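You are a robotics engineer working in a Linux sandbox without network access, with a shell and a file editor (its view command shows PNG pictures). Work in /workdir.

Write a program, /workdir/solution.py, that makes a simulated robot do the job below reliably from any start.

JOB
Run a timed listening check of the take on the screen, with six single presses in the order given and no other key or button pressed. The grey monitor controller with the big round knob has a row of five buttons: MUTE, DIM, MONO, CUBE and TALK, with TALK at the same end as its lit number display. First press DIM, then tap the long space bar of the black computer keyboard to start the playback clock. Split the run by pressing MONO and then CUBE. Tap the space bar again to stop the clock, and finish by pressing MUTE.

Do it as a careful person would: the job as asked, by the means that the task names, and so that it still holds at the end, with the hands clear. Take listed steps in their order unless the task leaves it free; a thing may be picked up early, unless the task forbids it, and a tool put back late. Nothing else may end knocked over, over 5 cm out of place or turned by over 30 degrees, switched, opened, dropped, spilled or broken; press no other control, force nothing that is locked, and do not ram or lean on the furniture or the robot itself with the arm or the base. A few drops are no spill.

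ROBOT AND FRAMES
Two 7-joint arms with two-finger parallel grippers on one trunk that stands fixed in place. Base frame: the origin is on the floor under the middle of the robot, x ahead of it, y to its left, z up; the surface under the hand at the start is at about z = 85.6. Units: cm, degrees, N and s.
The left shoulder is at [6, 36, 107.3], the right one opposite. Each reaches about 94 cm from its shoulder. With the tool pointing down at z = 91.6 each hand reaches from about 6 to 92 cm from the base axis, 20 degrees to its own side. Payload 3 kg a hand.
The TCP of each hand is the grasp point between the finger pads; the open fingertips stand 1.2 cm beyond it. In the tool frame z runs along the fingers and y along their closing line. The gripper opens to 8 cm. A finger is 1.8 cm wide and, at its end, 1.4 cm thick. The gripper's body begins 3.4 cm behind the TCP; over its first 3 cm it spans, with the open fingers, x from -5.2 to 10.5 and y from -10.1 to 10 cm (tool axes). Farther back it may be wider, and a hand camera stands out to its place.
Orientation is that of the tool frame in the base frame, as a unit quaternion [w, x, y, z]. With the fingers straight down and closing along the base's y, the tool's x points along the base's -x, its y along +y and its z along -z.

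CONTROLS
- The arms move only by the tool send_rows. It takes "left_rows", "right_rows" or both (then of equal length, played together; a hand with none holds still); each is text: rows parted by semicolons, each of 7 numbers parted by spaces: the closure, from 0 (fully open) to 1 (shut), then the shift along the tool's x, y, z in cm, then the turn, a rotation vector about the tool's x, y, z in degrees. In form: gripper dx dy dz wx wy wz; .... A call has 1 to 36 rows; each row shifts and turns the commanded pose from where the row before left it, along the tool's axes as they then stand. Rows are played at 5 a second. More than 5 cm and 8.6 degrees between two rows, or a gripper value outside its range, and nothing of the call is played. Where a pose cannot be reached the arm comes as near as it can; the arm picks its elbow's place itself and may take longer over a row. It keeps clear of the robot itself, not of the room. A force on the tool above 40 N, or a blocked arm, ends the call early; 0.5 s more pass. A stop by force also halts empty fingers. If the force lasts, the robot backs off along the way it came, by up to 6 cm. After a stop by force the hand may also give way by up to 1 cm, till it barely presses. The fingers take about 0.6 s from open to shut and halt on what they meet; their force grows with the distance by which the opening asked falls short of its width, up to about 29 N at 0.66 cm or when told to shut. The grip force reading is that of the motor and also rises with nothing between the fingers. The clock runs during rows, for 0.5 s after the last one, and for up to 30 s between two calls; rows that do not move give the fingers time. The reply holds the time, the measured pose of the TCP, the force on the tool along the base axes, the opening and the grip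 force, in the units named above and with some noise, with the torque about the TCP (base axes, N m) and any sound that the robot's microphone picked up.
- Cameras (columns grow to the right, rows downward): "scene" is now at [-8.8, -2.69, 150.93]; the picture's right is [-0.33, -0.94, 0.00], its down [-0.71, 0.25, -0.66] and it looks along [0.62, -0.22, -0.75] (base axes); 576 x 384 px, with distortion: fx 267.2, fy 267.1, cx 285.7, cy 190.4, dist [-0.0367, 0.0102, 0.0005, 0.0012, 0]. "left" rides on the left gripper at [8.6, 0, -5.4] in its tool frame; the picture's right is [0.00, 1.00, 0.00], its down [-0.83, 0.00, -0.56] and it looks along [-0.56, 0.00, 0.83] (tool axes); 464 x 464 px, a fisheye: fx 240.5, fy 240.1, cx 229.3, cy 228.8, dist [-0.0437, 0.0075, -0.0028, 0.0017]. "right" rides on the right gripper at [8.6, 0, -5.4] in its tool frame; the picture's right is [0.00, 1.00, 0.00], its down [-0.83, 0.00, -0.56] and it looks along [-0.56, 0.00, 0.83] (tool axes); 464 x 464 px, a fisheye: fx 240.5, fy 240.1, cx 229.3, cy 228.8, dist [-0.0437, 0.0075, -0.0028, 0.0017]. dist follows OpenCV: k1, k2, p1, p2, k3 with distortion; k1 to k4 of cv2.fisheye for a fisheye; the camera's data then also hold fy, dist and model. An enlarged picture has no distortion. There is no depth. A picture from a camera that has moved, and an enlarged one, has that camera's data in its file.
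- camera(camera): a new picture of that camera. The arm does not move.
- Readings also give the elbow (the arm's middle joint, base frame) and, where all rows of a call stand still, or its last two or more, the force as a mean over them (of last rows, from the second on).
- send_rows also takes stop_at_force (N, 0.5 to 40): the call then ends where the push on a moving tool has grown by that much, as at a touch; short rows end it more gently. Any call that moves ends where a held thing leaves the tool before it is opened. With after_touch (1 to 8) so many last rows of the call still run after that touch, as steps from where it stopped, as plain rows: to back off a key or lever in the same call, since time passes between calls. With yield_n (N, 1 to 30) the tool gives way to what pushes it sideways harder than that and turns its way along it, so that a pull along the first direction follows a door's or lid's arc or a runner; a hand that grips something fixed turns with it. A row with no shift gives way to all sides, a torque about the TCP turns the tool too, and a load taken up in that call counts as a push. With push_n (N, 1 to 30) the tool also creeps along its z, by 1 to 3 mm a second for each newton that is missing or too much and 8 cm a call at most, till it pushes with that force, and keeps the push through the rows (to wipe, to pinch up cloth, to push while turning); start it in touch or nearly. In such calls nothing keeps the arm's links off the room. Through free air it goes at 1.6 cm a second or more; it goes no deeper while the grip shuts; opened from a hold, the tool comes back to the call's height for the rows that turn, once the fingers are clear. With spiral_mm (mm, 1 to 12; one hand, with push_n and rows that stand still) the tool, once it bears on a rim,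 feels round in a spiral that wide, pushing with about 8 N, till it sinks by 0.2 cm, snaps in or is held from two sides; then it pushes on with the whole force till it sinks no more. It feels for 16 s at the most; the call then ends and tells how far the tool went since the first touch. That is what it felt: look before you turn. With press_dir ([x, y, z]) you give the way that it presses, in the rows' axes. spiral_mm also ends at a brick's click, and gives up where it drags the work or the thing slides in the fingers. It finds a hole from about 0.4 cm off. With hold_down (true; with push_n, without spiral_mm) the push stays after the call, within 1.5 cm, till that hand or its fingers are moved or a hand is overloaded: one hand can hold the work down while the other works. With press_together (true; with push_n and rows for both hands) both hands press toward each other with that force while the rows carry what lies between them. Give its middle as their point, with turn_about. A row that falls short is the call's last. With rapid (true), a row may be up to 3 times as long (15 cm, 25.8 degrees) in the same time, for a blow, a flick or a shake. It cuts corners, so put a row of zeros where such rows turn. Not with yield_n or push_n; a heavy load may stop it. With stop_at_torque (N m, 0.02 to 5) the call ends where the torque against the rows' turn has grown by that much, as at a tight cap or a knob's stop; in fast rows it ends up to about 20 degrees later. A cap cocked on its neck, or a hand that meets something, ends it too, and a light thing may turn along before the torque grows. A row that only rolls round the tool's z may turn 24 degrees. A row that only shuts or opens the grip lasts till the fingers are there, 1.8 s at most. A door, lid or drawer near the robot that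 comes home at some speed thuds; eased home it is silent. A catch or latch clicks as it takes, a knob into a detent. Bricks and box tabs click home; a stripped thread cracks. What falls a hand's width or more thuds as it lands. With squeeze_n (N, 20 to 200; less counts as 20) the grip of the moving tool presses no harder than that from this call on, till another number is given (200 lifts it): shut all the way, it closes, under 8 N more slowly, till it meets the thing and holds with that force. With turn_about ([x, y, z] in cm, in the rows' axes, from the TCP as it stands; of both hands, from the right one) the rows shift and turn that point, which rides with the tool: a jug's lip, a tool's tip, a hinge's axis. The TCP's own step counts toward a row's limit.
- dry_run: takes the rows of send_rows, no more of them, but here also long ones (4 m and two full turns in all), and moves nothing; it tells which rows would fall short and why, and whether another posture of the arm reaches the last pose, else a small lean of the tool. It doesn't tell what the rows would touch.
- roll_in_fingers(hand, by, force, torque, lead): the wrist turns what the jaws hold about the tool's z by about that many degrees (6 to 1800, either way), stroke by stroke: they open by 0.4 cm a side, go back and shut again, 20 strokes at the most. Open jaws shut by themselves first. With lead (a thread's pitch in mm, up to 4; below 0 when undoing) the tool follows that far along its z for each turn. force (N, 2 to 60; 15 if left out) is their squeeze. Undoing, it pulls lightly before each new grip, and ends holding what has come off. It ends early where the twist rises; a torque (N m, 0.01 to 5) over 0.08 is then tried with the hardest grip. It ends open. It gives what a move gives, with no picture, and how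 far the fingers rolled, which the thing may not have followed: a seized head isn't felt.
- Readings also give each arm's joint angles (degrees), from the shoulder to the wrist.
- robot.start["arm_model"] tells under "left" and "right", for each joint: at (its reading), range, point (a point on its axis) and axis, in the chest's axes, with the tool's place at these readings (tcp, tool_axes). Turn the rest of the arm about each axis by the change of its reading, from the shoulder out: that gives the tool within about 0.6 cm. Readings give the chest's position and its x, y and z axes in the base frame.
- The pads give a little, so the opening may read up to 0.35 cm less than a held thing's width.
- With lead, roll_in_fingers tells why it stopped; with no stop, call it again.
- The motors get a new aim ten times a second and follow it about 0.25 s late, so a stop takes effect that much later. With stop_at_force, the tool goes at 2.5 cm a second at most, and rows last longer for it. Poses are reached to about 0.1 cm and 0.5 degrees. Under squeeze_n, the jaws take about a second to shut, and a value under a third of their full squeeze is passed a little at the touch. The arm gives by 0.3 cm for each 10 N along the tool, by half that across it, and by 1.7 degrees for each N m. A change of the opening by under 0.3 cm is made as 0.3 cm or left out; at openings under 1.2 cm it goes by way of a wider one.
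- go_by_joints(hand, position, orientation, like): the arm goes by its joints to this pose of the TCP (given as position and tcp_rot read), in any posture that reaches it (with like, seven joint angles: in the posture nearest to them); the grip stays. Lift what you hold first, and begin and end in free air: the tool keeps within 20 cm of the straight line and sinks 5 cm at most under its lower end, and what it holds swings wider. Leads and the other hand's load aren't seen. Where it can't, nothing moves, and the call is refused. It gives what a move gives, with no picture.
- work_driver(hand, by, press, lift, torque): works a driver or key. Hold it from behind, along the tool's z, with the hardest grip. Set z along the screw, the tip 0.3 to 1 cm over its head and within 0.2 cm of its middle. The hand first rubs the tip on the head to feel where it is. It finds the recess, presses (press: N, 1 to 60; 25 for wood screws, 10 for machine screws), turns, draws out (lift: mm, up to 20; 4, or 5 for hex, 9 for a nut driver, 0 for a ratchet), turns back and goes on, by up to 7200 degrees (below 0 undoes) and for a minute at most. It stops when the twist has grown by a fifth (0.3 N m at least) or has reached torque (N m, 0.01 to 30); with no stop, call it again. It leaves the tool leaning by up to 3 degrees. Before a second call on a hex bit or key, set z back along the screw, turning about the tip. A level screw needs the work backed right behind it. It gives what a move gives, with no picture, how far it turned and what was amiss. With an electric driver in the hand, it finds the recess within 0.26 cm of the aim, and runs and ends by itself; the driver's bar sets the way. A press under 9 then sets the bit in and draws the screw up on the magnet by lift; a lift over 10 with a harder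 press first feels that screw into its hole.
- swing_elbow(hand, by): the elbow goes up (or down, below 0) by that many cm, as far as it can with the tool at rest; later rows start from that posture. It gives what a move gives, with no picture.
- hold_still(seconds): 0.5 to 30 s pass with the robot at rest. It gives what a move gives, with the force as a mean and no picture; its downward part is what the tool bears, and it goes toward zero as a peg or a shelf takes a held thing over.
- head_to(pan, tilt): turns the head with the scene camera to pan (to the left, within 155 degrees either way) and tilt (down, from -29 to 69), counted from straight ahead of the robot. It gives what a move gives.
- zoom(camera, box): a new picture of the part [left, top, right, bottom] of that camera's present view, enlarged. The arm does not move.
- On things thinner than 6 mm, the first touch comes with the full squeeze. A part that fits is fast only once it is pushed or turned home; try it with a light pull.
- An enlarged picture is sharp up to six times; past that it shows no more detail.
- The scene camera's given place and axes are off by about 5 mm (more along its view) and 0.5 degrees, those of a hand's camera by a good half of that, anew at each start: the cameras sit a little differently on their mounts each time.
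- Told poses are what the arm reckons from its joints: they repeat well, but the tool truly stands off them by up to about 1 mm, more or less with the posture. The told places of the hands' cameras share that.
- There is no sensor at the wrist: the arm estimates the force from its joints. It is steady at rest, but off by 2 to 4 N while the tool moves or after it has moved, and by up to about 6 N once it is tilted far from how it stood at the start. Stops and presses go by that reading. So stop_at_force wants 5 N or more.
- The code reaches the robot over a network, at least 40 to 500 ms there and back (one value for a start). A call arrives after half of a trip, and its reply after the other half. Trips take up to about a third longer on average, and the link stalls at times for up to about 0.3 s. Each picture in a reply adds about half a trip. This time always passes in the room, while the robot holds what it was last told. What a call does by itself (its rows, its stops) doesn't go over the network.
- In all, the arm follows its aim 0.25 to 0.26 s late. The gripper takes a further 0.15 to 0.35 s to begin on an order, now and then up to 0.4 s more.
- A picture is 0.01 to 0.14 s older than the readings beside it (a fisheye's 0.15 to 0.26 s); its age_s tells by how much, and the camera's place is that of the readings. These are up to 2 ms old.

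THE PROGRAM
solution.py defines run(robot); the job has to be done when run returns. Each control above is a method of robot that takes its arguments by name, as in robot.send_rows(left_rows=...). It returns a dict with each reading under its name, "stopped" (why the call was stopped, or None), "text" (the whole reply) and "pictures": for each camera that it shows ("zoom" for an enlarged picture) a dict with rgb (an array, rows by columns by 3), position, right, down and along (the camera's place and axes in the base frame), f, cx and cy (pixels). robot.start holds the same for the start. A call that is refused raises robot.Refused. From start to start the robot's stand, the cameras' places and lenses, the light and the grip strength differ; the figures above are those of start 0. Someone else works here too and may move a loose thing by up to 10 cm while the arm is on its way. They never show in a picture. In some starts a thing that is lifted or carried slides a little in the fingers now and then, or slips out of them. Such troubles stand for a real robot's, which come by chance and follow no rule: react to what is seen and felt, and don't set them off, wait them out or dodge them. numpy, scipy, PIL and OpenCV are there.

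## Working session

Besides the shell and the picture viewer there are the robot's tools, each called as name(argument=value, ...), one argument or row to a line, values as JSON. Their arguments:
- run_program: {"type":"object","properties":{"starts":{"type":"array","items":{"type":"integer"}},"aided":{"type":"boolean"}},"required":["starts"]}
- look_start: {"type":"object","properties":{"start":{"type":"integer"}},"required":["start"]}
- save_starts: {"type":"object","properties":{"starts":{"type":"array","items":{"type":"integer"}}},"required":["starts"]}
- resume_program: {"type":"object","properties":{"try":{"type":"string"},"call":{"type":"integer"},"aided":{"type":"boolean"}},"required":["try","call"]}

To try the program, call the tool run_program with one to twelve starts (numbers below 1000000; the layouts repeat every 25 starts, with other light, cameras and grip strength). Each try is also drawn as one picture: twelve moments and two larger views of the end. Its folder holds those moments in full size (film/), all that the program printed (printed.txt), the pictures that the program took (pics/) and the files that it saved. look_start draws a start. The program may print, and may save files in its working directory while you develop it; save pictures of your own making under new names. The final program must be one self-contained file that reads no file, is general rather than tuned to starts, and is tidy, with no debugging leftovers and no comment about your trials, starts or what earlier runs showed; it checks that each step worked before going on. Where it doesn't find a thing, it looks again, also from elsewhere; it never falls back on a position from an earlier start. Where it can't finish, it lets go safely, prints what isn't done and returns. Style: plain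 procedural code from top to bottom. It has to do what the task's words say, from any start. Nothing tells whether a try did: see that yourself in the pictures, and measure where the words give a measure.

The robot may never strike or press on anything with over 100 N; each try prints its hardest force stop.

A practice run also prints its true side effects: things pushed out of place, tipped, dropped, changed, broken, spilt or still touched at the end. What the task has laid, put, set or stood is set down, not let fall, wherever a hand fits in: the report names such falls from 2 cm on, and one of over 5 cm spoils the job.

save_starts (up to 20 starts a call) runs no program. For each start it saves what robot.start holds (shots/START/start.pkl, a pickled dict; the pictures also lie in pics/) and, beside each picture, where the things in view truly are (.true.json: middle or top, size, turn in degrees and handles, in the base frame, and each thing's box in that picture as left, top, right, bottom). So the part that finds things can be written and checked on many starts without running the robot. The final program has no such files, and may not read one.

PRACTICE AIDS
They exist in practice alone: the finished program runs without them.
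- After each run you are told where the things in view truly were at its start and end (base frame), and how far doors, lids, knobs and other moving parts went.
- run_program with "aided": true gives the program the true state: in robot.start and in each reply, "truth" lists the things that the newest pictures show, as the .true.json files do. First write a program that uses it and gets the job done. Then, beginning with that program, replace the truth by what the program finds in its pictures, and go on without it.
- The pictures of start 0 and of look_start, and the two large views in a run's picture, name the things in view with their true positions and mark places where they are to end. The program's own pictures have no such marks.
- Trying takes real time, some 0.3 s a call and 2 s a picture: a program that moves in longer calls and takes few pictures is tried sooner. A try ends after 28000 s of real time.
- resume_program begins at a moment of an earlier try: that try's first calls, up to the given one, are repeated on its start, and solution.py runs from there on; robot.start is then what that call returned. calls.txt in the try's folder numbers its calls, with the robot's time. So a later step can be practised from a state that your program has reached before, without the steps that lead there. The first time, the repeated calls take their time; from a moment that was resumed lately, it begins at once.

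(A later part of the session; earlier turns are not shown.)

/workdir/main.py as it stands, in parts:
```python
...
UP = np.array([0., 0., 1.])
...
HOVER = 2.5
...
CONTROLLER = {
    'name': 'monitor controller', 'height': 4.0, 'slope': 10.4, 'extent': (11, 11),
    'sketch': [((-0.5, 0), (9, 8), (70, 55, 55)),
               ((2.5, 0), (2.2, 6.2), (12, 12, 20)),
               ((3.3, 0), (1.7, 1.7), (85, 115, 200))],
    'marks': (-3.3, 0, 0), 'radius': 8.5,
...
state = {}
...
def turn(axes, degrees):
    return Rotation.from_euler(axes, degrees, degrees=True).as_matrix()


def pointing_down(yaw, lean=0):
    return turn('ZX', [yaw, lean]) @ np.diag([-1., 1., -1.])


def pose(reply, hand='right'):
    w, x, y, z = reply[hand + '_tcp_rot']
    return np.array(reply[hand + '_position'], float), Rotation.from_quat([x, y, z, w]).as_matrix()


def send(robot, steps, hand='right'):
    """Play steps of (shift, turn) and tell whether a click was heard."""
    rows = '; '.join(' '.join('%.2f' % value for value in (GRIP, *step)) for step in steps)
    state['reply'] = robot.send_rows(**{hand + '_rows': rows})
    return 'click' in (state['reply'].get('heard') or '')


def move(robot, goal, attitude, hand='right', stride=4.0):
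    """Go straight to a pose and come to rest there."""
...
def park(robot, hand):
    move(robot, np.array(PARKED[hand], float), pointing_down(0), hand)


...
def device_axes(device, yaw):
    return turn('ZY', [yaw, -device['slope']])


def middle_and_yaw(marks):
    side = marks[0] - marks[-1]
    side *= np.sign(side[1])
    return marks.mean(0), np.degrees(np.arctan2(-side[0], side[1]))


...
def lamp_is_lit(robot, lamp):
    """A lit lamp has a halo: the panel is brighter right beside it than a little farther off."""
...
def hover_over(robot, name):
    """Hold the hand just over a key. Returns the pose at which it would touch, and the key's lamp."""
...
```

View /workdir/phase.png

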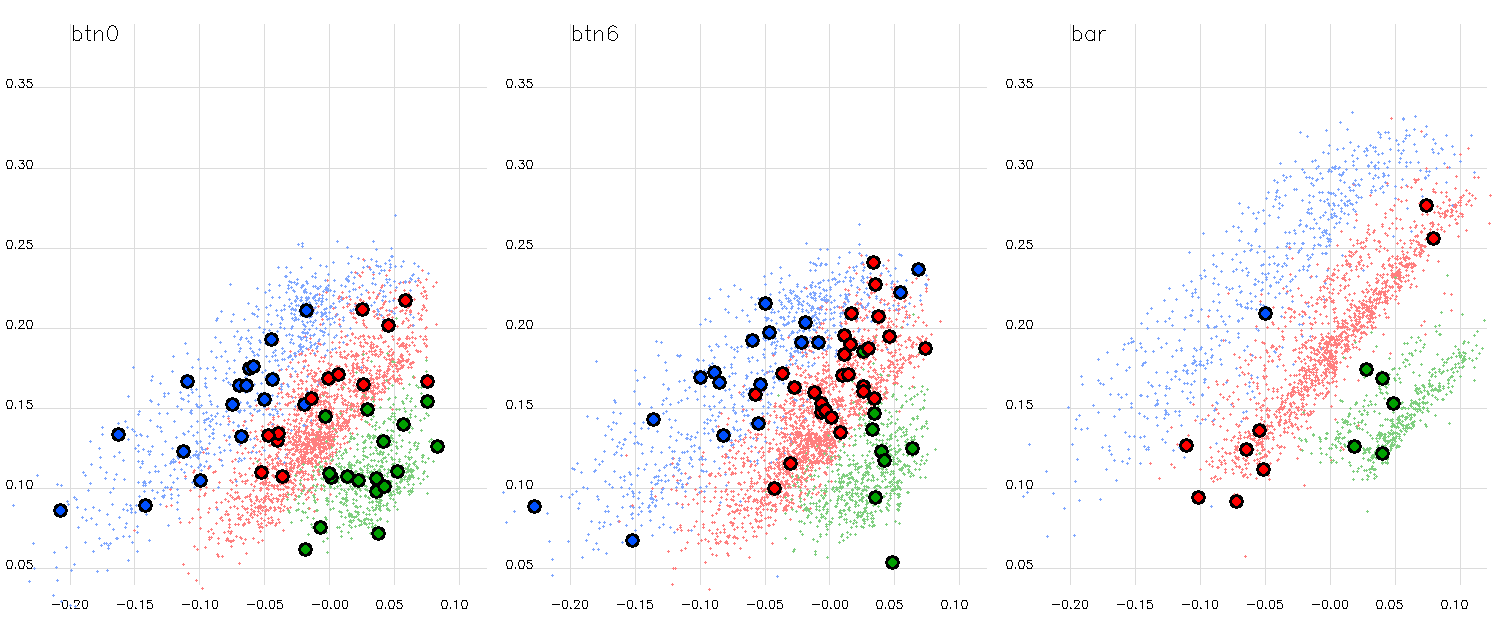

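```bash
cd /workdir && diff main.py main_tilt.py | head -90
```

```text
20,21d19
< CREEP_TO = 0.55
< CREEP_STEP = 0.04
23a22,27
> # The arm shifts by whole millimetres, too coarse for the buttons' short travel. So they are
> # pressed by rocking the hand, which lowers the edge of one finger in finer steps.
> BAR_STEPS = [(0, 0, 0.08, 0, 0, 0)] * 10
> BUTTON_STEPS = [(0, 0, 0, -0.5, 0, 0)] * 27
> ROCKED_BACK = 5
> 
42c46
< BUTTON_FROM_LAMP = (-1.5, 0, 0.04)
---
> BUTTON_FROM_LAMP = (-1.35, 0, 0.04)
380c384
<         attitude = pointing_down(yaw + CONTROLLER['views'][-1][0])
---
>         attitude = pointing_down(yaw + CONTROLLER['views'][-1][0], -ROCKED_BACK)
392c396
< def stroke(robot, touch, attitude):
---
> def stroke(robot, touch, attitude, steps):
396,399c400,401
<     for _ in range(30):
<         reply = state['reply']
<         depth = touch[2] - reply['right_position'][2]
<         if clicked or reply['stopped'] or depth > CREEP_TO or reply['right_wrist_force'][2] > free_force + 12:
---
>     for step in steps:
>         if clicked or state['reply']['stopped'] or state['reply']['right_wrist_force'][2] > free_force + 12:
401c403
<         clicked = send(robot, [(0, 0, CREEP_STEP, 0, 0, 0)])
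---
>         clicked = send(robot, [step])
414c416
<         clicked = stroke(robot, touch, attitude)
---
>         clicked = stroke(robot, touch, attitude, BUTTON_STEPS if name in BUTTONS else BAR_STEPS)
```

```bash
cd /workdir && cat > dev_dir.py <<'E'

import pickle
def run(robot):
    global GRIP
    state.clear()
    state.update(reply=robot.start, mount_error=np.zeros(6))
    park(robot, 'left')
    rng = np.random.default_rng(int(robot.start['left_position'][0] * 100) + SEED)
    data = []
    def rows(R, *shifts, **kw):
        text = '; '.join(' '.join('%.3f' % v for v in (GRIP, *(s @ R), 0, 0, 0)) for s in shifts)
        state['reply'] = robot.send_rows(right_rows=text, **kw)
        return 'click' in (state['reply'].get('heard') or '')
    for name in ['DIM', 'MONO', 'CUBE', 'MUTE']:
        GRIP = 0.65
        touch, R0, lamp = hover_over(robot, name)
        now = lambda: ([t['now'] for t in state['reply']['truth'] if t['name'] == name.lower() + ' button'] + [-1])[0]
        w = state['reply']['right_grip_width'] / 2
        top = touch + R0 @ np.array([0, -w - 1.4, 1.2])
        yaw = middle_and_yaw(state[CONTROLLER['name']])[1]
        n = -device_axes(CONTROLLER, yaw)[:, 2]
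        for GRIP, lean in BLOCKS:
            rows(R0, 0 * UP, 0 * UP, 0 * UP, 0 * UP)
            w = max(state['reply']['right_grip_width'], 0) / 2
            tip = np.array([0, -w - (0.7 if lean > 10 else 1.4), 1.2])
            def depth():
                p, Q = pose(state['reply'])
                return float((p + Q @ tip - top) @ n)
            R = R0 @ turn('x', lean)
            move(robot, top - R @ tip + 2.0 * UP, R)
            click = move(robot, top - R @ tip + 0.3 * UP, R, stride=0.6)
            for k in range(9):
                if click: break
                click = rows(R, -0.1 * UP)
            zero = depth() - now()
            record = None
            for rep in range(N + 1):
                size = rng.choice([.2, .3])
                slant = rng.choice([-10, 0, 10.4, 20, 30])
                way = turn('ZY', [yaw, -slant]) @ -UP
                way = way / (way @ n)
                rapid = bool(rng.random() < 0.3)
                start = rng.uniform(-0.1, 0.0)
                off = rng.uniform(-1, 1, 3) * [.1, .15, 0]
                off -= UP * (off @ n) / (UP @ n)
                goal = top + off - R @ tip - (zero + start) * UP
                p = pose(state['reply'])[0]
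                early = rows(R, 0.8 * UP, goal + 0.25 * UP - (p + 0.8 * UP), -0.15 * UP, -0.1 * UP, 0 * UP)
                before = lamp_is_lit(robot, lamp)
                if record is not None:
                    data.append(dict(record, after=before, next_early=early))
                record = dict(name=name, grip=GRIP, lean=lean, size=size, slant=slant, rapid=rapid, zero=zero, before=before, early=early,
                              d0=depth() - zero, q0=now(), pose0=pose(state['reply']), tip=tip, f0=state['reply']['right_wrist_force'])
                if not early:
                    record['click'] = rows(R, size * way, **({'rapid': True} if rapid else {}))
                    record.update(d1=depth() - zero, q1=now(), stopped=state['reply']['stopped'], pose1=pose(state['reply']), f1=state['reply']['right_wrist_force'])
            move(robot, top - R @ tip + HOVER * UP, R)
            move(robot, touch + HOVER * UP, R0)
        pickle.dump(data, open('phase.pkl', 'wb'))
    send(robot, [(0, 0, -3, 0, 0, 0)] * 5)
    good = [d for d in data if d.get('click') and not d['next_early']]
    print(len(data), len(good), sum(d['before'] == d['after'] for d in good))
SEED = 1
N = 100
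BLOCKS = [(0.65, 0), (1.0, 0), (0.65, 10.4), (1.0, 6.4)]
E
cat main.py dev_dir.py > solution.py; python -c "import ast;ast.parse(open('solution.py').read())"
```

```text
(no output)
```

run_program(
  starts=[0,1,2,3,4,5],
  aided=true,
)

```text
start 0: the program ran to its end; ended at 4239 s after 4903 calls; force stops 5, the hardest at 40 N; side effects: none; picture: runs/035_start0/film.png
truly, at the start (base frame, cm): dim button middle [36.7, 6.3, 89.4], slid to -0.0 (shut 0.0, open 0.2); Space key middle [53.7, -24.0, 87.3], slid to -0.0 (shut 0.0, open 0.3); mono button middle [36.7, 3.9, 89.4], slid to -0.0 (shut 0.0, open 0.2); cube button middle [36.7, 1.5, 89.4], slid to -0.0 (shut 0.0, open 0.2); mute button middle [36.7, 8.7, 89.4], slid to -0.0 (shut 0.0, open 0.2); upper equaliser input knob middle [74.5, -15.5, 109.4], turned to 0.0 degrees (shut -135.0, open 135.0); power sequencer amp button middle [75.2, 20.6, 108.8], slid to -0.0 (shut 0.0, open 0.2); power sequencer valve button middle [75.2, 22.7, 108.8], slid to -0.0 (shut 0.0, open 0.2); upper equaliser gain knob middle [74.5, -23.7, 109.5], turned to -68.0 degrees (shut -135.0, open 135.0); power sequencer rack button middle [75.2, 24.8, 108.8], slid to -0.0 (shut 0.0, open 0.2); upper equaliser line button middle [75.2, -18.5, 108.8], slid to -0.0 (shut 0.0, open 0.2); upper equaliser phase button middle [75.2, -20.2, 108.8], slid to -0.0 (shut 0.0, open 0.2); power sequencer desk button middle [75.2, 26.9, 108.8], slid to -0.0 (shut 0.0, open 0.2); lower equaliser input knob middle [74.5, -15.5, 105.2], turned to -68.0 degrees (shut -135.0, open 135.0); lower equaliser gain knob middle [74.5, -23.7, 105.1], turned to 0.0 degrees (shut -135.0, open 135.0); upper equaliser low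 knob middle [74.5, -27.7, 109.4], turned to 0.0 degrees (shut -135.0, open 135.0)
truly, at the end (base frame, cm): dim button middle [36.7, 6.4, 89.4], slid to -0.0 (shut 0.0, open 0.2); Space key middle [53.7, -24.0, 87.3], slid to -0.0 (shut 0.0, open 0.3); mono button middle [36.7, 4.0, 89.4], slid to -0.0 (shut 0.0, open 0.2); cube button middle [36.7, 1.6, 89.4], slid to -0.0 (shut 0.0, open 0.2); mute button middle [36.7, 8.8, 89.4], slid to -0.0 (shut 0.0, open 0.2); main volume knob middle [42.9, 4.3, 91.2], turned to -68.0 degrees (shut -135.0, open 135.0); talk button middle [36.7, -0.8, 89.4], slid to -0.0 (shut 0.0, open 0.2); monitor controller middle [42.1, 3.9, 88.5], turned -90.0 degrees; pick tin middle [42.5, 19.5, 86.7], turned -90.0 degrees; guitar pick middle [39.0, 46.7, 85.7], turned 10.0 degrees; front valve middle [60.5, 44.3, 94.7], turned -90.0 degrees; spare valve middle [51.3, 32.7, 91.7], turned -86.0 degrees; valve stand middle [51.5, 30.0, 87.0], turned -86.0 degrees; Ctrl key middle [53.4, -12.3, 87.3], slid to -0.0 (shut 0.0, open 0.3); Fn key middle [53.4, -14.6, 87.3], slid to -0.0 (shut 0.0, open 0.3); Shift key middle [55.3, -13.1, 87.3], slid to -0.0 (shut 0.0, open 0.3)
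truly, parts that move: dim button slides from 0 (shut) to 2 (open) mm: -0 at the start, -0 to 2 on the way, -0 at the end; Space key slides from 0 (shut) to 3 (open) mm: -0 at the start, -0 to -0 on the way, -0 at the end; mono button slides from 0 (shut) to 2 (open) mm: -0 at the start, -0 to 2 on the way, -0 at the end; cube button slides from 0 (shut) to 2 (open) mm: -0 at the start, -0 to 2 on the way, -0 at the end; mute button slides from 0 (shut) to 2 (open) mm: -0 at the start, -0 to 2 on the way, -0 at the end; upper equaliser input knob turns from -135 (shut) to 135 (open) degrees: 0 at the start, 0 to 0 on the way, 0 at the end; power sequencer amp button slides from 0 (shut) to 2 (open) mm: -0 at the start, -0 to -0 on the way, -0 at the end; power sequencer valve button slides from 0 (shut) to 2 (open) mm: -0 at the start, -0 to -0 on the way, -0 at the end
1600 1377 211

start 1: the program ran to its end; ended at 5085 s after 4845 calls; force stops 4, the hardest at 40 N; side effects: none; picture: runs/035_start1/film.png
truly, at the start (base frame, cm): dim button middle [41.7, 11.3, 89.4], slid to -0.0 (shut 0.0, open 0.2); Space key middle [58.7, -19.0, 87.3], slid to -0.0 (shut 0.0, open 0.3); mono button middle [41.7, 8.9, 89.4], slid to -0.0 (shut 0.0, open 0.2); cube button middle [41.7, 6.5, 89.4], slid to -0.0 (shut 0.0, open 0.2); mute button middle [41.7, 13.7, 89.4], slid to -0.0 (shut 0.0, open 0.2); upper equaliser input knob middle [79.5, -10.5, 109.4], turned to 0.0 degrees (shut -135.0, open 135.0); upper equaliser gain knob middle [79.5, -18.7, 109.5], turned to -68.0 degrees (shut -135.0, open 135.0); upper equaliser phase button middle [80.2, -15.2, 108.8], slid to -0.0 (shut 0.0, open 0.2); upper equaliser line button middle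 [80.2, -13.5, 108.8], slid to -0.0 (shut 0.0, open 0.2); upper equaliser low knob middle [79.5, -22.7, 109.4], turned to 0.0 degrees (shut -135.0, open 135.0); lower equaliser input knob middle [79.5, -10.5, 105.2], turned to -68.0 degrees (shut -135.0, open 135.0); lower equaliser gain knob middle [79.5, -18.7, 105.1], turned to 0.0 degrees (shut -135.0, open 135.0); lower equaliser phase button middle [80.2, -15.2, 104.6], slid to -0.0 (shut 0.0, open 0.2); lower equaliser low knob middle [79.5, -22.7, 105.1], turned to 68.0 degrees (shut -135.0, open 135.0); upper equaliser mid knob middle [79.5, -26.7, 109.4], turned to 0.0 degrees (shut -135.0, open 135.0); main volume knob middle [47.9, 9.3, 91.2], turned to -68.0 degrees (shut -135.0, open 135.0)
truly, at the end (base frame, cm): dim button middle [41.4, 11.3, 89.4], slid to -0.0 (shut 0.0, open 0.2); Space key middle [58.7, -19.0, 87.3], slid to -0.0 (shut 0.0, open 0.3); mono button middle [41.4, 8.9, 89.4], slid to -0.0 (shut 0.0, open 0.2); cube button middle [41.4, 6.5, 89.4], slid to -0.0 (shut 0.0, open 0.2); mute button middle [41.4, 13.7, 89.4], slid to -0.0 (shut 0.0, open 0.2); main volume knob middle [47.6, 9.3, 91.2], turned to -68.0 degrees (shut -135.0, open 135.0); talk button middle [41.4, 4.1, 89.4], slid to -0.0 (shut 0.0, open 0.2); monitor controller middle [46.8, 8.9, 88.5], turned -90.0 degrees; pick tin middle [47.5, 24.5, 86.7], turned -90.0 degrees; guitar pick middle [44.0, 51.7, 85.7], turned 10.0 degrees; spare valve middle [56.3, 37.7, 91.7], turned -86.0 degrees; valve stand middle [56.5, 35.0, 87.0], turned -86.0 degrees; front valve middle [65.5, 49.3, 94.7], turned -90.0 degrees; Ctrl key middle [58.4, -7.3, 87.3], slid to -0.0 (shut 0.0, open 0.3); Fn key middle [58.4, -9.6, 87.3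], slid to -0.0 (shut 0.0, open 0.3); Shift key middle [60.3, -8.1, 87.3], slid to -0.0 (shut 0.0, open 0.3)
truly, parts that move: dim button slides from 0 (shut) to 2 (open) mm: -0 at the start, -0 to 2 on the way, -0 at the end; Space key slides from 0 (shut) to 3 (open) mm: -0 at the start, -0 to -0 on the way, -0 at the end; mono button slides from 0 (shut) to 2 (open) mm: -0 at the start, -0 to 2 on the way, -0 at the end; cube button slides from 0 (shut) to 2 (open) mm: -0 at the start, -0 to 2 on the way, -0 at the end; mute button slides from 0 (shut) to 2 (open) mm: -0 at the start, -0 to 2 on the way, -0 at the end; upper equaliser input knob turns from -135 (shut) to 135 (open) degrees: 0 at the start, 0 to 0 on the way, 0 at the end; upper equaliser gain knob turns from -135 (shut) to 135 (open) degrees: -68 at the start, -68 to -68 on the way, -68 at the end; upper equaliser phase button slides from 0 (shut) to 2 (open) mm: -0 at the start, -0 to -0 on the way, -0 at the end
1600 1244 88

start 2: the program ran to its end; ended at 4413 s after 4878 calls; force stops 1, the hardest at 40 N; side effects: none; picture: runs/035_start2/film.png
truly, at the start (base frame, cm): dim button middle [36.7, 11.3, 89.4], slid to -0.0 (shut 0.0, open 0.2); Space key middle [53.7, -19.0, 87.3], slid to -0.0 (shut 0.0, open 0.3); mono button middle [36.7, 8.9, 89.4], slid to -0.0 (shut 0.0, open 0.2); cube button middle [36.7, 6.5, 89.4], slid to -0.0 (shut 0.0, open 0.2); mute button middle [36.7, 13.7, 89.4], slid to -0.0 (shut 0.0, open 0.2); power sequencer valve button middle [75.2, 27.8, 108.8], slid to -0.0 (shut 0.0, open 0.2); power sequencer rack button middle [75.2, 29.9, 108.8], slid to -0.0 (shut 0.0, open 0.2); power sequencer amp button middle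 [75.2, 25.7, 108.8], slid to -0.0 (shut 0.0, open 0.2); power sequencer desk button middle [75.2, 32.0, 108.8], slid to -0.0 (shut 0.0, open 0.2); power sequencer main button middle [75.2, 34.1, 108.8], slid to -0.0 (shut 0.0, open 0.2); audio interface pad button middle [75.2, 33.0, 105.7], slid to -0.0 (shut 0.0, open 0.2); audio interface tone button middle [75.2, 34.7, 105.7], slid to -0.0 (shut 0.0, open 0.2); audio interface meter button middle [75.2, 33.0, 103.8], slid to -0.0 (shut 0.0, open 0.2); audio interface link button middle [75.2, 34.7, 103.8], slid to -0.0 (shut 0.0, open 0.2); audio interface gain knob middle [74.5, 37.4, 105.0], turned to 0.0 degrees (shut -135.0, open 135.0); upper preamp trim knob middle [74.5, 34.0, 100.3], turned to 0.0 degrees (shut -135.0, open 135.0)
truly, at the end (base frame, cm): dim button middle [36.7, 11.0, 89.4], slid to -0.0 (shut 0.0, open 0.2); Space key middle [53.7, -19.0, 87.3], slid to -0.0 (shut 0.0, open 0.3); mono button middle [36.8, 8.6, 89.4], slid to -0.0 (shut 0.0, open 0.2); cube button middle [36.9, 6.2, 89.4], slid to -0.0 (shut 0.0, open 0.2); mute button middle [36.5, 13.4, 89.4], slid to -0.0 (shut 0.0, open 0.2); main volume knob middle [42.9, 9.4, 91.2], turned to -68.0 degrees (shut -135.0, open 135.0); talk button middle [37.1, 3.9, 89.4], slid to -0.0 (shut 0.0, open 0.2); monitor controller middle [42.2, 8.9, 88.5], turned -87.0 degrees; pick tin middle [42.5, 24.5, 86.7], turned -90.0 degrees; spare valve middle [51.3, 37.7, 91.7], turned -86.0 degrees; guitar pick middle [39.0, 51.7, 85.7], turned 10.0 degrees; front valve middle [60.5, 49.3, 94.7], turned -90.0 degrees; valve stand middle [51.5, 35.0, 87.0], turned -86.0 degrees; Ctrl key middle [53.4, -7.2, 87.3], slid to -0.0 (shut 0.0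, open 0.3); Fn key middle [53.4, -9.6, 87.3], slid to -0.0 (shut 0.0, open 0.3); valve amplifier volume knob middle [62.5, 44.7, 88.4], turned to -135.0 degrees (shut -135.0, open 135.0)
truly, parts that move: dim button slides from 0 (shut) to 2 (open) mm: -0 at the start, -0 to 2 on the way, -0 at the end; Space key slides from 0 (shut) to 3 (open) mm: -0 at the start, -0 to -0 on the way, -0 at the end; mono button slides from 0 (shut) to 2 (open) mm: -0 at the start, -0 to 2 on the way, -0 at the end; cube button slides from 0 (shut) to 2 (open) mm: -0 at the start, -0 to 2 on the way, -0 at the end; mute button slides from 0 (shut) to 2 (open) mm: -0 at the start, -0 to 2 on the way, -0 at the end; power sequencer valve button slides from 0 (shut) to 2 (open) mm: -0 at the start, -0 to -0 on the way, -0 at the end; power sequencer rack button slides from 0 (shut) to 2 (open) mm: -0 at the start, -0 to -0 on the way, -0 at the end; power sequencer amp button slides from 0 (shut) to 2 (open) mm: -0 at the start, -0 to -0 on the way, -0 at the end
1600 1288 101

start 3: the program ran to its end; ended at 4621 s after 4904 calls; force stops 5, the hardest at 40 N; side effects: none; picture: runs/035_start3/film.png
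truly, at the start (base frame, cm): dim button middle [36.7, 6.3, 89.4], slid to -0.0 (shut 0.0, open 0.2); Space key middle [53.7, -24.0, 87.3], slid to -0.0 (shut 0.0, open 0.3); mono button middle [36.7, 3.9, 89.4], slid to -0.0 (shut 0.0, open 0.2); cube button middle [36.7, 1.5, 89.4], slid to -0.0 (shut 0.0, open 0.2); mute button middle [36.7, 8.7, 89.4], slid to -0.0 (shut 0.0, open 0.2); power sequencer rack button middle [75.2, 24.8, 108.8], slid to -0.0 (shut 0.0, open 0.2); power sequencer desk button middle [75.2, 26.9, 108.8], slid to -0.0 (shut 0.0, open 0.2); power sequencer valve button middle [75.2, 22.7, 108.8], slid to -0.0 (shut 0.0, open 0.2); power sequencer main button middle [75.2, 29.0, 108.8], slid to -0.0 (shut 0.0, open 0.2); audio interface pad button middle [75.2, 27.9, 105.7], slid to -0.0 (shut 0.0, open 0.2); power sequencer amp button middle [75.2, 20.6, 108.8], slid to -0.0 (shut 0.0, open 0.2); audio interface tone button middle [75.2, 29.6, 105.7], slid to -0.0 (shut 0.0, open 0.2); audio interface meter button middle [75.2, 27.9, 103.8], slid to -0.0 (shut 0.0, open 0.2); audio interface link button middle [75.2, 29.6, 103.8], slid to -0.0 (shut 0.0, open 0.2); audio interface gain knob middle [74.5, 32.4, 105.0], turned to 0.0 degrees (shut -135.0, open 135.0); upper preamp trim knob middle [74.5, 29.0, 100.3], turned to 0.0 degrees (shut -135.0, open 135.0)
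truly, at the end (base frame, cm): dim button middle [36.4, 6.3, 89.4], slid to -0.0 (shut 0.0, open 0.2); Space key middle [53.7, -24.0, 87.3], slid to -0.0 (shut 0.0, open 0.3); mono button middle [36.4, 3.9, 89.4], slid to -0.0 (shut 0.0, open 0.2); cube button middle [36.4, 1.5, 89.4], slid to -0.0 (shut 0.0, open 0.2); mute button middle [36.4, 8.7, 89.4], slid to -0.0 (shut 0.0, open 0.2); main volume knob middle [42.6, 4.3, 91.2], turned to -68.0 degrees (shut -135.0, open 135.0); talk button middle [36.4, -0.9, 89.4], slid to -0.0 (shut 0.0, open 0.2); monitor controller middle [41.8, 3.9, 88.5], turned -90.0 degrees; pick tin middle [42.5, 19.5, 86.7], turned -90.0 degrees; guitar pick middle [39.0, 46.7, 85.7], turned 10.0 degrees; front valve middle [60.5, 44.3, 94.7], turned -90.0 degrees; spare valve middle [51.3, 32.7, 91.7], turned -86.0 degrees; valve stand middle [51.5, 30.0, 87.0], turned -86.0 degrees; Ctrl key middle [53.4, -12.3, 87.3], slid to -0.0 (shut 0.0, open 0.3); valve amplifier middle [65.0, 47.1, 92.1], turned -90.0 degrees; Fn key middle [53.4, -14.6, 87.3], slid to -0.0 (shut 0.0, open 0.3)
truly, parts that move: dim button slides from 0 (shut) to 2 (open) mm: -0 at the start, -0 to 2 on the way, -0 at the end; Space key slides from 0 (shut) to 3 (open) mm: -0 at the start, -0 to -0 on the way, -0 at the end; mono button slides from 0 (shut) to 2 (open) mm: -0 at the start, -0 to 2 on the way, -0 at the end; cube button slides from 0 (shut) to 2 (open) mm: -0 at the start, -0 to 2 on the way, -0 at the end; mute button slides from 0 (shut) to 2 (open) mm: -0 at the start, -0 to 2 on the way, -0 at the end; power sequencer rack button slides from 0 (shut) to 2 (open) mm: -0 at the start, -0 to -0 on the way, -0 at the end; power sequencer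 desk button slides from 0 (shut) to 2 (open) mm: -0 at the start, -0 to -0 on the way, -0 at the end; power sequencer valve button slides from 0 (shut) to 2 (open) mm: -0 at the start, -0 to -0 on the way, -0 at the end
1600 1334 118

start 4: the program ran to its end; ended at 4385 s after 4882 calls; force stops 0; side effects: none; picture: runs/035_start4/film.png
truly, at the start (base frame, cm): dim button middle [41.7, 11.3, 89.4], slid to -0.0 (shut 0.0, open 0.2); Space key middle [58.7, -19.0, 87.3], slid to -0.0 (shut 0.0, open 0.3); mono button middle [41.7, 8.9, 89.4], slid to -0.0 (shut 0.0, open 0.2); cube button middle [41.7, 6.5, 89.4], slid to -0.0 (shut 0.0, open 0.2); mute button middle [41.7, 13.7, 89.4], slid to -0.0 (shut 0.0, open 0.2); spare valve middle [56.3, 37.7, 91.7], turned -86.0 degrees; valve stand middle [56.5, 35.0, 87.0], turned -86.0 degrees; power sequencer desk button middle [80.2, 31.9, 108.8], slid to -0.0 (shut 0.0, open 0.2); power sequencer rack button middle [80.2, 29.8, 108.8], slid to -0.0 (shut 0.0, open 0.2); power sequencer main button middle [80.2, 34.0, 108.8], slid to -0.0 (shut 0.0, open 0.2); power sequencer valve button middle [80.2, 27.7, 108.8], slid to -0.0 (shut 0.0, open 0.2); audio interface pad button middle [80.2, 32.9, 105.7], slid to -0.0 (shut 0.0, open 0.2); power sequencer amp button middle [80.2, 25.6, 108.8], slid to -0.0 (shut 0.0, open 0.2); audio interface tone button middle [80.2, 34.6, 105.7], slid to -0.0 (shut 0.0, open 0.2); audio interface gain knob middle [79.5, 37.4, 105.0], turned to 0.0 degrees (shut -135.0, open 135.0); audio interface meter button middle [80.2, 32.9, 103.8], slid to -0.0 (shut 0.0, open 0.2)
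truly, at the end (base frame, cm): dim button middle [41.6, 11.3, 89.4], slid to -0.0 (shut 0.0, open 0.2); Space key middle [58.7, -19.0, 87.3], slid to -0.0 (shut 0.0, open 0.3); mono button middle [41.5, 8.9, 89.4], slid to -0.0 (shut 0.0, open 0.2); cube button middle [41.5, 6.5, 89.4], slid to -0.0 (shut 0.0, open 0.2); mute button middle [41.6, 13.7, 89.4], slid to -0.0 (shut 0.0, open 0.2); main volume knob middle [47.7, 9.3, 91.2], turned to -68.0 degrees (shut -135.0, open 135.0); talk button middle [41.5, 4.1, 89.4], slid to -0.0 (shut 0.0, open 0.2); monitor controller middle [47.0, 8.9, 88.5], turned -90.0 degrees; pick tin middle [47.5, 24.5, 86.7], turned -90.0 degrees; guitar pick middle [44.0, 51.7, 85.7], turned 10.0 degrees; spare valve middle [56.3, 37.7, 91.7], turned -86.0 degrees; valve stand middle [56.5, 35.0, 87.0], turned -86.0 degrees; front valve middle [65.5, 49.3, 94.7], turned -90.0 degrees; Ctrl key middle [58.4, -7.3, 87.3], slid to -0.0 (shut 0.0, open 0.3); Fn key middle [58.4, -9.6, 87.3], slid to -0.0 (shut 0.0, open 0.3); Shift key middle [60.3, -8.1, 87.3], slid to -0.0 (shut 0.0, open 0.3)
truly, parts that move: dim button slides from 0 (shut) to 2 (open) mm: -0 at the start, -0 to 2 on the way, -0 at the end; Space key slides from 0 (shut) to 3 (open) mm: -0 at the start, -0 to -0 on the way, -0 at the end; mono button slides from 0 (shut) to 2 (open) mm: -0 at the start, -0 to 2 on the way, -0 at the end; cube button slides from 0 (shut) to 2 (open) mm: -0 at the start, -0 to 2 on the way, -0 at the end; mute button slides from 0 (shut) to 2 (open) mm: -0 at the start, -0 to 2 on the way, -0 at the end; power sequencer desk button slides from 0 (shut) to 2 (open) mm: -0 at the start, -0 to -0 on the way, -0 at the end; power sequencer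 rack button slides from 0 (shut) to 2 (open) mm: -0 at the start, -0 to -0 on the way, -0 at the end; power sequencer main button slides from 0 (shut) to 2 (open) mm: -0 at the start, -0 to -0 on the way, -0 at the end
1600 1309 73

start 5: the program ran to its end; ended at 4880 s after 4873 calls; force stops 1, the hardest at 40 N; side effects: none; picture: runs/035_start5/film.png
truly, at the start (base frame, cm): dim button middle [36.7, 11.3, 89.4], slid to -0.0 (shut 0.0, open 0.2); Space key middle [53.7, -19.0, 87.3], slid to -0.0 (shut 0.0, open 0.3); mono button middle [36.7, 8.9, 89.4], slid to -0.0 (shut 0.0, open 0.2); cube button middle [36.7, 6.5, 89.4], slid to -0.0 (shut 0.0, open 0.2); mute button middle [36.7, 13.7, 89.4], slid to -0.0 (shut 0.0, open 0.2); upper equaliser low knob middle [74.5, -22.7, 109.4], turned to 0.0 degrees (shut -135.0, open 135.0); upper equaliser mid knob middle [74.5, -26.7, 109.4], turned to 0.0 degrees (shut -135.0, open 135.0); upper equaliser gain knob middle [74.5, -18.7, 109.5], turned to -68.0 degrees (shut -135.0, open 135.0); lower equaliser low knob middle [74.5, -22.7, 105.1], turned to 68.0 degrees (shut -135.0, open 135.0); lower equaliser mid knob middle [74.5, -26.7, 105.1], turned to 0.0 degrees (shut -135.0, open 135.0); lower equaliser gain knob middle [74.5, -18.7, 105.1], turned to 0.0 degrees (shut -135.0, open 135.0); upper equaliser high knob middle [74.5, -30.7, 109.4], turned to 0.0 degrees (shut -135.0, open 135.0); lower equaliser high knob middle [74.5, -30.7, 105.2], turned to -68.0 degrees (shut -135.0, open 135.0); upper equaliser phase button middle [75.2, -15.2, 108.8], slid to -0.0 (shut 0.0, open 0.2); compressor link button middle [75.2, -23.8, 100.6], slid to -0.0 (shut 0.0,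 open 0.2); left compressor output knob middle [74.5, -19.8, 100.6], turned to 40.0 degrees (shut -135.0, open 135.0)
truly, at the end (base frame, cm): dim button middle [36.7, 11.3, 89.4], slid to -0.0 (shut 0.0, open 0.2); Space key middle [53.7, -19.0, 87.3], slid to -0.0 (shut 0.0, open 0.3); mono button middle [36.7, 8.9, 89.4], slid to -0.0 (shut 0.0, open 0.2); cube button middle [36.7, 6.5, 89.4], slid to -0.0 (shut 0.0, open 0.2); mute button middle [36.7, 13.7, 89.4], slid to -0.0 (shut 0.0, open 0.2); main volume knob middle [42.9, 9.3, 91.2], turned to -68.0 degrees (shut -135.0, open 135.0); talk button middle [36.7, 4.1, 89.4], slid to -0.0 (shut 0.0, open 0.2); monitor controller middle [42.2, 8.9, 88.5], turned -90.0 degrees; pick tin middle [42.5, 24.5, 86.7], turned -90.0 degrees; spare valve middle [51.3, 37.7, 91.7], turned -86.0 degrees; guitar pick middle [39.0, 51.7, 85.7], turned 10.0 degrees; front valve middle [60.5, 49.3, 94.7], turned -90.0 degrees; valve stand middle [51.5, 35.0, 87.0], turned -86.0 degrees; Ctrl key middle [53.4, -7.3, 87.3], slid to -0.0 (shut 0.0, open 0.3); Fn key middle [53.4, -9.6, 87.3], slid to -0.0 (shut 0.0, open 0.3); valve amplifier volume knob middle [62.5, 44.7, 88.4], turned to -135.0 degrees (shut -135.0, open 135.0)
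truly, parts that move: dim button slides from 0 (shut) to 2 (open) mm: -0 at the start, -0 to 2 on the way, -0 at the end; Space key slides from 0 (shut) to 3 (open) mm: -0 at the start, -0 to -0 on the way, -0 at the end; mono button slides from 0 (shut) to 2 (open) mm: -0 at the start, -0 to 2 on the way, -0 at the end; cube button slides from 0 (shut) to 2 (open) mm: -0 at the start, -0 to 2 on the way, -0 at the end; mute button slides from 0 (shut) to 2 (open) mm: -0 at the start, -0 to 2 on the way, -0 at the end; upper equaliser low knob turns from -135 (shut) to 135 (open) degrees: 0 at the start, 0 to 0 on the way, 0 at the end; upper equaliser mid knob turns from -135 (shut) to 135 (open) degrees: 0 at the start, 0 to 0 on the way, 0 at the end; upper equaliser gain knob turns from -135 (shut) to 135 (open) degrees: -68 at the start, -68 to -68 on the way, -68 at the end
1600 1267 81
```

```bash
cd /workdir; cat > an6.py <<'E'
import pickle,glob,sys,numpy as np
D=[dict(d,f=i) for i,f in enumerate(sorted(glob.glob(sys.argv[1]))) for d in pickle.load(open(f,'rb'))]
G=[d for d in D if d.get('click') and not d['next_early']]
print(len(D),len(G),'unclicked',sum(d.get('click')==False for d in D),'stopped',sum(bool(d.get('stopped')) for d in D))
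for d in G:
    d['bad']=d['before']==d['after']; d['block']=(d['grip'],d['lean'])
    m=d['pose1'][0]+d['pose1'][1]@d['tip']-d['pose0'][0]-d['pose0'][1]@d['tip']
    d['dx']=round(float(m[0])/.04)*4; d['dy']=round(float(m[1])/.04)*4; d['dz']=round(float(m[2])/.04)*4; d['s']=round((d['q0'] if d['q0']>0.005 else min(d['d0'],0))/.04)*4; d['e']=round(d['q1']/.03)*3
def tab(S,k): print(' ',k,' '.join('%s:%d/%d'%(v,sum(d['bad'] for d in S if d[k]==v),sum(d[k]==v for d in S)) for v in sorted({d[k] for d in S})))
for k in ('f','name','before','block','size','slant','rapid','dx','dy','dz','s','e'): tab(G,k)
for b in sorted({d['block'] for d in G}):
    print(b)
    for k in ('size','slant'): tab([d for d in G if d['block']==b],k)
E
python an6.py 'runs/035_start*/phase.pkl'
```

```text
9600 7819 unclicked 40 stopped 16
  f 0:211/1377 1:88/1244 2:101/1288 3:118/1334 4:73/1309 5:81/1267
  name CUBE:168/1952 DIM:187/1938 MONO:176/1957 MUTE:141/1972
  before False:387/3946 True:285/3873
  block (0.65, 0):117/2067 (0.65, 10.4):287/1741 (1.0, 0):130/1993 (1.0, 6.4):138/2018
  size 0.2:316/4251 0.3:356/3568
  slant -10.0:280/1553 0.0:43/1553 10.4:42/1543 20.0:94/1569 30.0:213/1601
  rapid False:473/5448 True:199/2371
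  dx -16:0/1 -12:7/16 -8:83/189 -4:125/359 0:81/1316 4:138/4025 8:148/1512 12:65/325 16:20/65 20:4/10 24:1/1
  dy -12:1/4 -8:2/16 -4:82/842 0:466/5964 4:104/933 8:16/53 12:1/7
  dz -36:0/1 -32:4/21 -28:32/206 -24:132/1470 -20:233/2285 -16:206/2775 -12:63/1029 -8:2/32
  s -16:2/4 -12:12/64 -8:40/400 -4:182/2053 0:318/3655 4:95/1283 8:23/360
  e 0:0/1 3:1/1 6:4/32 9:24/267 12:66/885 15:99/1442 18:131/1361 21:347/3830
(0.65, 0)
  size 0.2:48/1075 0.3:69/992
  slant -10.0:60/396 0.0:4/393 10.4:4/442 20.0:8/415 30.0:41/421
(0.65, 10.4)
  size 0.2:129/1002 0.3:158/739
  slant -10.0:91/376 0.0:26/350 10.4:32/311 20.0:57/353 30.0:81/351
(1.0, 0)
  size 0.2:67/1084 0.3:63/909
  slant -10.0:65/404 0.0:7/400 10.4:3/397 20.0:13/384 30.0:42/408
(1.0, 6.4)
  size 0.2:72/1090 0.3:66/928
  slant -10.0:64/377 0.0:6/410 10.4:3/393 20.0:16/417 30.0:49/421
```

```bash
cd /workdir && cat > dev_grid.py <<'E'

def run(robot):
    state.clear()
    state.update(reply=robot.start, mount_error=np.zeros(6))
    R = pointing_down(90)
    move(robot, np.array([36, 5, 100.]), R)
    def rows(*shifts, **kw):
        text = '; '.join(' '.join('%.3f' % v for v in (GRIP, *(np.array(s, float) @ R), 0, 0, 0)) for s in shifts)
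        state['reply'] = robot.send_rows(right_rows=text, **kw)
    import pickle
    out = []
    for step, count in [((0, 0, 0), 5), ((0.02, 0, 0), 15), ((0, 0.02, 0), 15), ((0.036, 0, -0.2), 15), ((0, 0, -0.2), 12), ((0.05, 0, -0.25), 12), ((0.055, 0, -0.3), 10)]:
        rows((0, 0, 2.0 if step[2] else 0), (0, 0, 0), (0, 0, 0))
        last = pose(state['reply'])
        L = []
        for k in range(count):
            rows(step)
            now = pose(state['reply'])
            L.append(np.r_[100 * (now[0] - last[0]), 100 * np.degrees(Rotation.from_matrix(now[1] @ last[1].T).as_rotvec()), now[0]])
            last = now
        out.append((step, np.array(L)))
    pickle.dump((out, state['reply']['text']), open('grid.pkl', 'wb'))
E
cat main.py dev_grid.py > solution.py
cat > an7.py <<'E'
import pickle,glob,numpy as np
out,text=pickle.load(open(sorted(glob.glob('runs/*/grid.pkl'))[-1],'rb'))
print(text)
for step,L in out:
    print(step)
    for i,n in enumerate(['x','y','z','rx','ry','rz']): print('  ',n,' '.join('%4d'%round(v) for v in L[:,i]))
    print('   abs',L[:4,6:].round(2).tolist())
E
```

```text
(no output)
```

run_program(
  starts=[0],
  aided=true,
)

```text
start 0: the program ran to its end; ended at 79 s after 92 calls; force stops 0; side effects: none; picture: runs/036_start0/film.png
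truly, at the start (base frame, cm): dim button middle [36.7, 6.3, 89.4], slid to -0.0 (shut 0.0, open 0.2); Space key middle [53.7, -24.0, 87.3], slid to -0.0 (shut 0.0, open 0.3); mono button middle [36.7, 3.9, 89.4], slid to -0.0 (shut 0.0, open 0.2); cube button middle [36.7, 1.5, 89.4], slid to -0.0 (shut 0.0, open 0.2); mute button middle [36.7, 8.7, 89.4], slid to -0.0 (shut 0.0, open 0.2); upper equaliser input knob middle [74.5, -15.5, 109.4], turned to 0.0 degrees (shut -135.0, open 135.0); power sequencer amp button middle [75.2, 20.6, 108.8], slid to -0.0 (shut 0.0, open 0.2); power sequencer valve button middle [75.2, 22.7, 108.8], slid to -0.0 (shut 0.0, open 0.2); upper equaliser gain knob middle [74.5, -23.7, 109.5], turned to -68.0 degrees (shut -135.0, open 135.0); power sequencer rack button middle [75.2, 24.8, 108.8], slid to -0.0 (shut 0.0, open 0.2); upper equaliser line button middle [75.2, -18.5, 108.8], slid to -0.0 (shut 0.0, open 0.2); upper equaliser phase button middle [75.2, -20.2, 108.8], slid to -0.0 (shut 0.0, open 0.2); power sequencer desk button middle [75.2, 26.9, 108.8], slid to -0.0 (shut 0.0, open 0.2); lower equaliser input knob middle [74.5, -15.5, 105.2], turned to -68.0 degrees (shut -135.0, open 135.0); lower equaliser gain knob middle [74.5, -23.7, 105.1], turned to 0.0 degrees (shut -135.0, open 135.0); upper equaliser low knob middle [74.5, -27.7, 109.4], turned to 0.0 degrees (shut -135.0, open 135.0)
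truly, at the end (base frame, cm): dim button middle [36.7, 6.3, 89.4], slid to -0.0 (shut 0.0, open 0.2); Space key middle [53.7, -24.0, 87.3], slid to -0.0 (shut 0.0, open 0.3); mono button middle [36.7, 3.9, 89.4], slid to -0.0 (shut 0.0, open 0.2); cube button middle [36.7, 1.5, 89.4], slid to -0.0 (shut 0.0, open 0.2); mute button middle [36.7, 8.7, 89.4], slid to -0.0 (shut 0.0, open 0.2); main volume knob middle [42.8, 4.3, 91.2], turned to -68.0 degrees (shut -135.0, open 135.0); monitor controller middle [42.1, 3.9, 88.5], turned -90.0 degrees; talk button middle [36.7, -0.9, 89.4], slid to -0.0 (shut 0.0, open 0.2); pick tin middle [42.5, 19.5, 86.7], turned -90.0 degrees; Ctrl key middle [53.4, -12.3, 87.3], slid to -0.0 (shut 0.0, open 0.3); power sequencer amp button middle [75.2, 20.6, 108.8], slid to -0.0 (shut 0.0, open 0.2); power sequencer valve button middle [75.2, 22.7, 108.8], slid to -0.0 (shut 0.0, open 0.2); power sequencer rack button middle [75.2, 24.8, 108.8], slid to -0.0 (shut 0.0, open 0.2); power sequencer desk button middle [75.2, 26.9, 108.8], slid to -0.0 (shut 0.0, open 0.2); Fn key middle [53.4, -14.6, 87.3], slid to -0.0 (shut 0.0, open 0.3); Shift key middle [55.3, -13.1, 87.3], slid to -0.0 (shut 0.0, open 0.3)
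truly, parts that move: dim button slides from 0 (shut) to 2 (open) mm: -0 at the start, -0 to -0 on the way, -0 at the end; Space key slides from 0 (shut) to 3 (open) mm: -0 at the start, -0 to -0 on the way, -0 at the end; mono button slides from 0 (shut) to 2 (open) mm: -0 at the start, -0 to -0 on the way, -0 at the end; cube button slides from 0 (shut) to 2 (open) mm: -0 at the start, -0 to -0 on the way, -0 at the end; mute button slides from 0 (shut) to 2 (open) mm: -0 at the start, -0 to -0 on the way, -0 at the end; upper equaliser input knob turns from -135 (shut) to 135 (open) degrees: 0 at the start, 0 to 0 on the way, 0 at the end; power sequencer amp button slides from 0 (shut) to 2 (open) mm: -0 at the start, -0 to -0 on the way, -0 at the end; power sequencer valve button slides from 0 (shut) to 2 (open) mm: -0 at the start, -0 to -0 on the way, -0 at the end
```

```bash
cd /workdir && python an7.py
```

```text
time_s: 78.6
left_position: [51.23, 19.39, 117.12]
left_tcp_rot: [0.0, 0.0, 1.0, 0.0]
left_wrist_force: [1.4, -0.2, 0.0]
left_moment: [-0.04, 0.15, 0.11]
left_grip_width: 8.0
left_finger_force: 0.0
left_joint angles: [12.0, -14.4, 7.3, 119.5, 1.9, 74.8, 18.6]
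left_elbow: [5.81, 35.01, 139.88]
right_position: [38.1, 5.27, 96.64]
right_tcp_rot: [-0.001, -0.706, 0.708, -0.001]
right_wrist_force: [1.2, 1.0, 1.0]
right_moment: [-0.16, 0.39, 0.17]
right_grip_width: 2.76
right_finger_force: 0.0
right_joint angles: [32.5, 4.0, 19.8, 130.6, -2.0, 45.8, -36.3]
right_elbow: [12.91, -28.31, 138.31]
right joints allow a turn about the tool's z of: [150.0, -170.0]
chest position: [-0.01, -0.01, 107.3]
chest axes: [[1.0, 0.0, 0.0001], [0.0, 1.0, 0.0], [-0.0001, 0.0, 1.0]]
head pan, tilt: [-19.5, 48.6]
(0, 0, 0)
   x    0    0    0    0    0
   y    0    0    0    0    0
   z   -1    0    1   -1    1
   rx    0    0    0    0    0
   ry    0    0    0    0    0
   rz    0    0    0    0    0
   abs [[35.98, 5.0, 100.01], [35.98, 5.0, 100.01], [35.98, 5.0, 100.02], [35.98, 5.0, 100.01]]
(0.02, 0, 0)
   x    0    0    0   11   -1    0    0    0    7   -1   10    0    0    0    0
   y    0    0    0   -4    1    0    0    0    5    1   -5    0    0    0    1
   z    0    1   -1    0    0    1    0    0    0    0    1    0    0    0    0
   rx    0    0    0    0    0    0    0    0    0    0    0    0    0    0    0
   ry    0    0    0    0    0    0    0    0    0    0    0    0    0    0    0
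   rz    0    0    0    0    0    0    0    0    0    0    0    0    0    0    0
   abs [[35.98, 5.0, 100.01], [35.98, 5.0, 100.02], [35.98, 5.0, 100.01], [36.09, 4.96, 100.01]]
(0, 0.02, 0)
   x    0    0    4    0    0    1   -1    2    0    0    0    0   -4    2    0
   y    0    0    9    0    0    0    0   11   -1    0    0    0   10   -2    0
   z    0    0   -2    0    0    0    0    2    0    0    0    0   -1    1    0
   rx    0    0    0    0    0    0    0    0    0    0    0    0    0    0    0
   ry    0    0    0    0    0    0    0    0    0    0    0    0    0    0    0
   rz    0    0    0    0    0    0    0    0    0    0    0    0    0    0    0
   abs [[36.24, 4.98, 100.03], [36.24, 4.98, 100.03], [36.28, 5.07, 100.01], [36.28, 5.07, 100.01]]
(0.036, 0, -0.2)
   x    0   14   -1    1    2   10    0    3    8    1    1   10    0    8    2
   y    2   -1   -1    1    0    2    0    3   -7    1    9   -3   -1   -3    0
   z  -26  -12  -23  -19  -25  -16  -19  -19  -22  -21  -17  -23  -21  -20  -21
   rx   -8    8    0    0    0    0    0    0    0    0    0    0    0    0    0
   ry    8   -8    0    0    0    0    0    0    0    0    0    0    0    0    0
   rz    0    0    0    0    0    0    0    0    0    0    0    0    0    0    0
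   abs [[36.28, 5.27, 101.77], [36.42, 5.26, 101.65], [36.41, 5.25, 101.42], [36.42, 5.26, 101.23]]
(0, 0, -0.2)
   x    0    0    1   -2    3   -1   -2    2   -4    4    0    0
   y    0    0    0    0    1    2   -3   -1    2   -1    1    1
   z  -22  -21  -22  -20  -20  -20  -21  -22  -20  -12  -20  -21
   rx    0    0    0    0    0    0    0    0    0    0    0    0
   ry    0    0    0    0    0    0    0    0    0    0    0    0
   rz    0    0    0    0    0    0    0    0    0    0    0    0
   abs [[36.88, 5.27, 100.84], [36.88, 5.27, 100.63], [36.89, 5.27, 100.41], [36.87, 5.27, 100.21]]
(0.05, 0, -0.25)
   x   11    3   -1   11    1   10    2    7    7   -4    8    3
   y   -3    7   -2   -3    0   -1    2   -1   -2    0    5    2
   z  -28  -26  -23  -26  -26  -21  -29  -26  -24  -25  -24  -24
   rx    0    0    0    0    0    0    0    0    0    0    0    0
   ry    0    0    0    0    0    0    0    0    0    0    0    0
   rz    0    0    0    0    0    0    0    0    0    0    0    0
   abs [[36.96, 5.24, 100.37], [36.99, 5.31, 100.11], [36.98, 5.29, 99.88], [37.09, 5.26, 99.62]]
(0.055, 0, -0.3)
   x   11   -1   14    0   10    7    2   10    2   11
   y   -2    0    6    0   -2   -5    1   -4    7   -3
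   z  -36  -23  -32  -32  -29  -29  -31  -34  -31  -22
   rx   -8    8    0    0    0    0    0    0    0    0
   ry    8   -8    0    0    0    0    0    0    0    0
   rz    0    0    0    0    0    0    0    0    0    0
   abs [[37.55, 5.27, 99.27], [37.54, 5.27, 99.04], [37.68, 5.33, 98.72], [37.68, 5.33, 98.4]]
```

```bash
cd /workdir && cat > dev_grid.py <<'E'

def run(robot):
    state.clear()
    state.update(reply=robot.start, mount_error=np.zeros(6))
    R = pointing_down(90)
    move(robot, np.array([36, 5, 100.]), R)
    def rows(*shifts, **kw):
        text = '; '.join(' '.join('%.3f' % v for v in (GRIP, *(np.array(s, float) @ R), 0, 0, 0)) for s in shifts)
        state['reply'] = robot.send_rows(right_rows=text, **kw)
    import pickle
    out = []
    for step, count, kw in [((0, 0, -0.1), 25, {}), ((0.1, 0, 0), 15, {}), ((0.018, 0, -0.1), 20, {'stop_at_force': 10}), ((0.018, 0, -0.1), 20, {'yield_n': 10})]:
        rows((0, 0, 2.0 if step[2] else 0), (0, 0, 0), (0, 0, 0))
        L = []
        for k in range(count):
            rows(step, **kw)
            r = state['reply']
            L.append(np.r_[r['right_position'], r['right_joint angles'], r['time_s']])
        out.append((step, kw, np.array(L)))
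    pickle.dump((out, state['reply']['text']), open('grid.pkl', 'wb'))
E
cat main.py dev_grid.py > solution.py
cat > an7.py <<'E'
import pickle,glob,numpy as np
out,text=pickle.load(open(sorted(glob.glob('runs/*/grid.pkl'))[-1],'rb'))
for step,kw,L in out:
    print(step,kw,L[0].tolist())
    d=np.diff(L,axis=0)*100
    for i,n in enumerate(['x','y','z']+['j%d'%j for j in range(7)]+['t']): print('  %-2s'%n,' '.join('%3d'%round(v) for v in d[:,i]))
E
```

```text
(no output)
```

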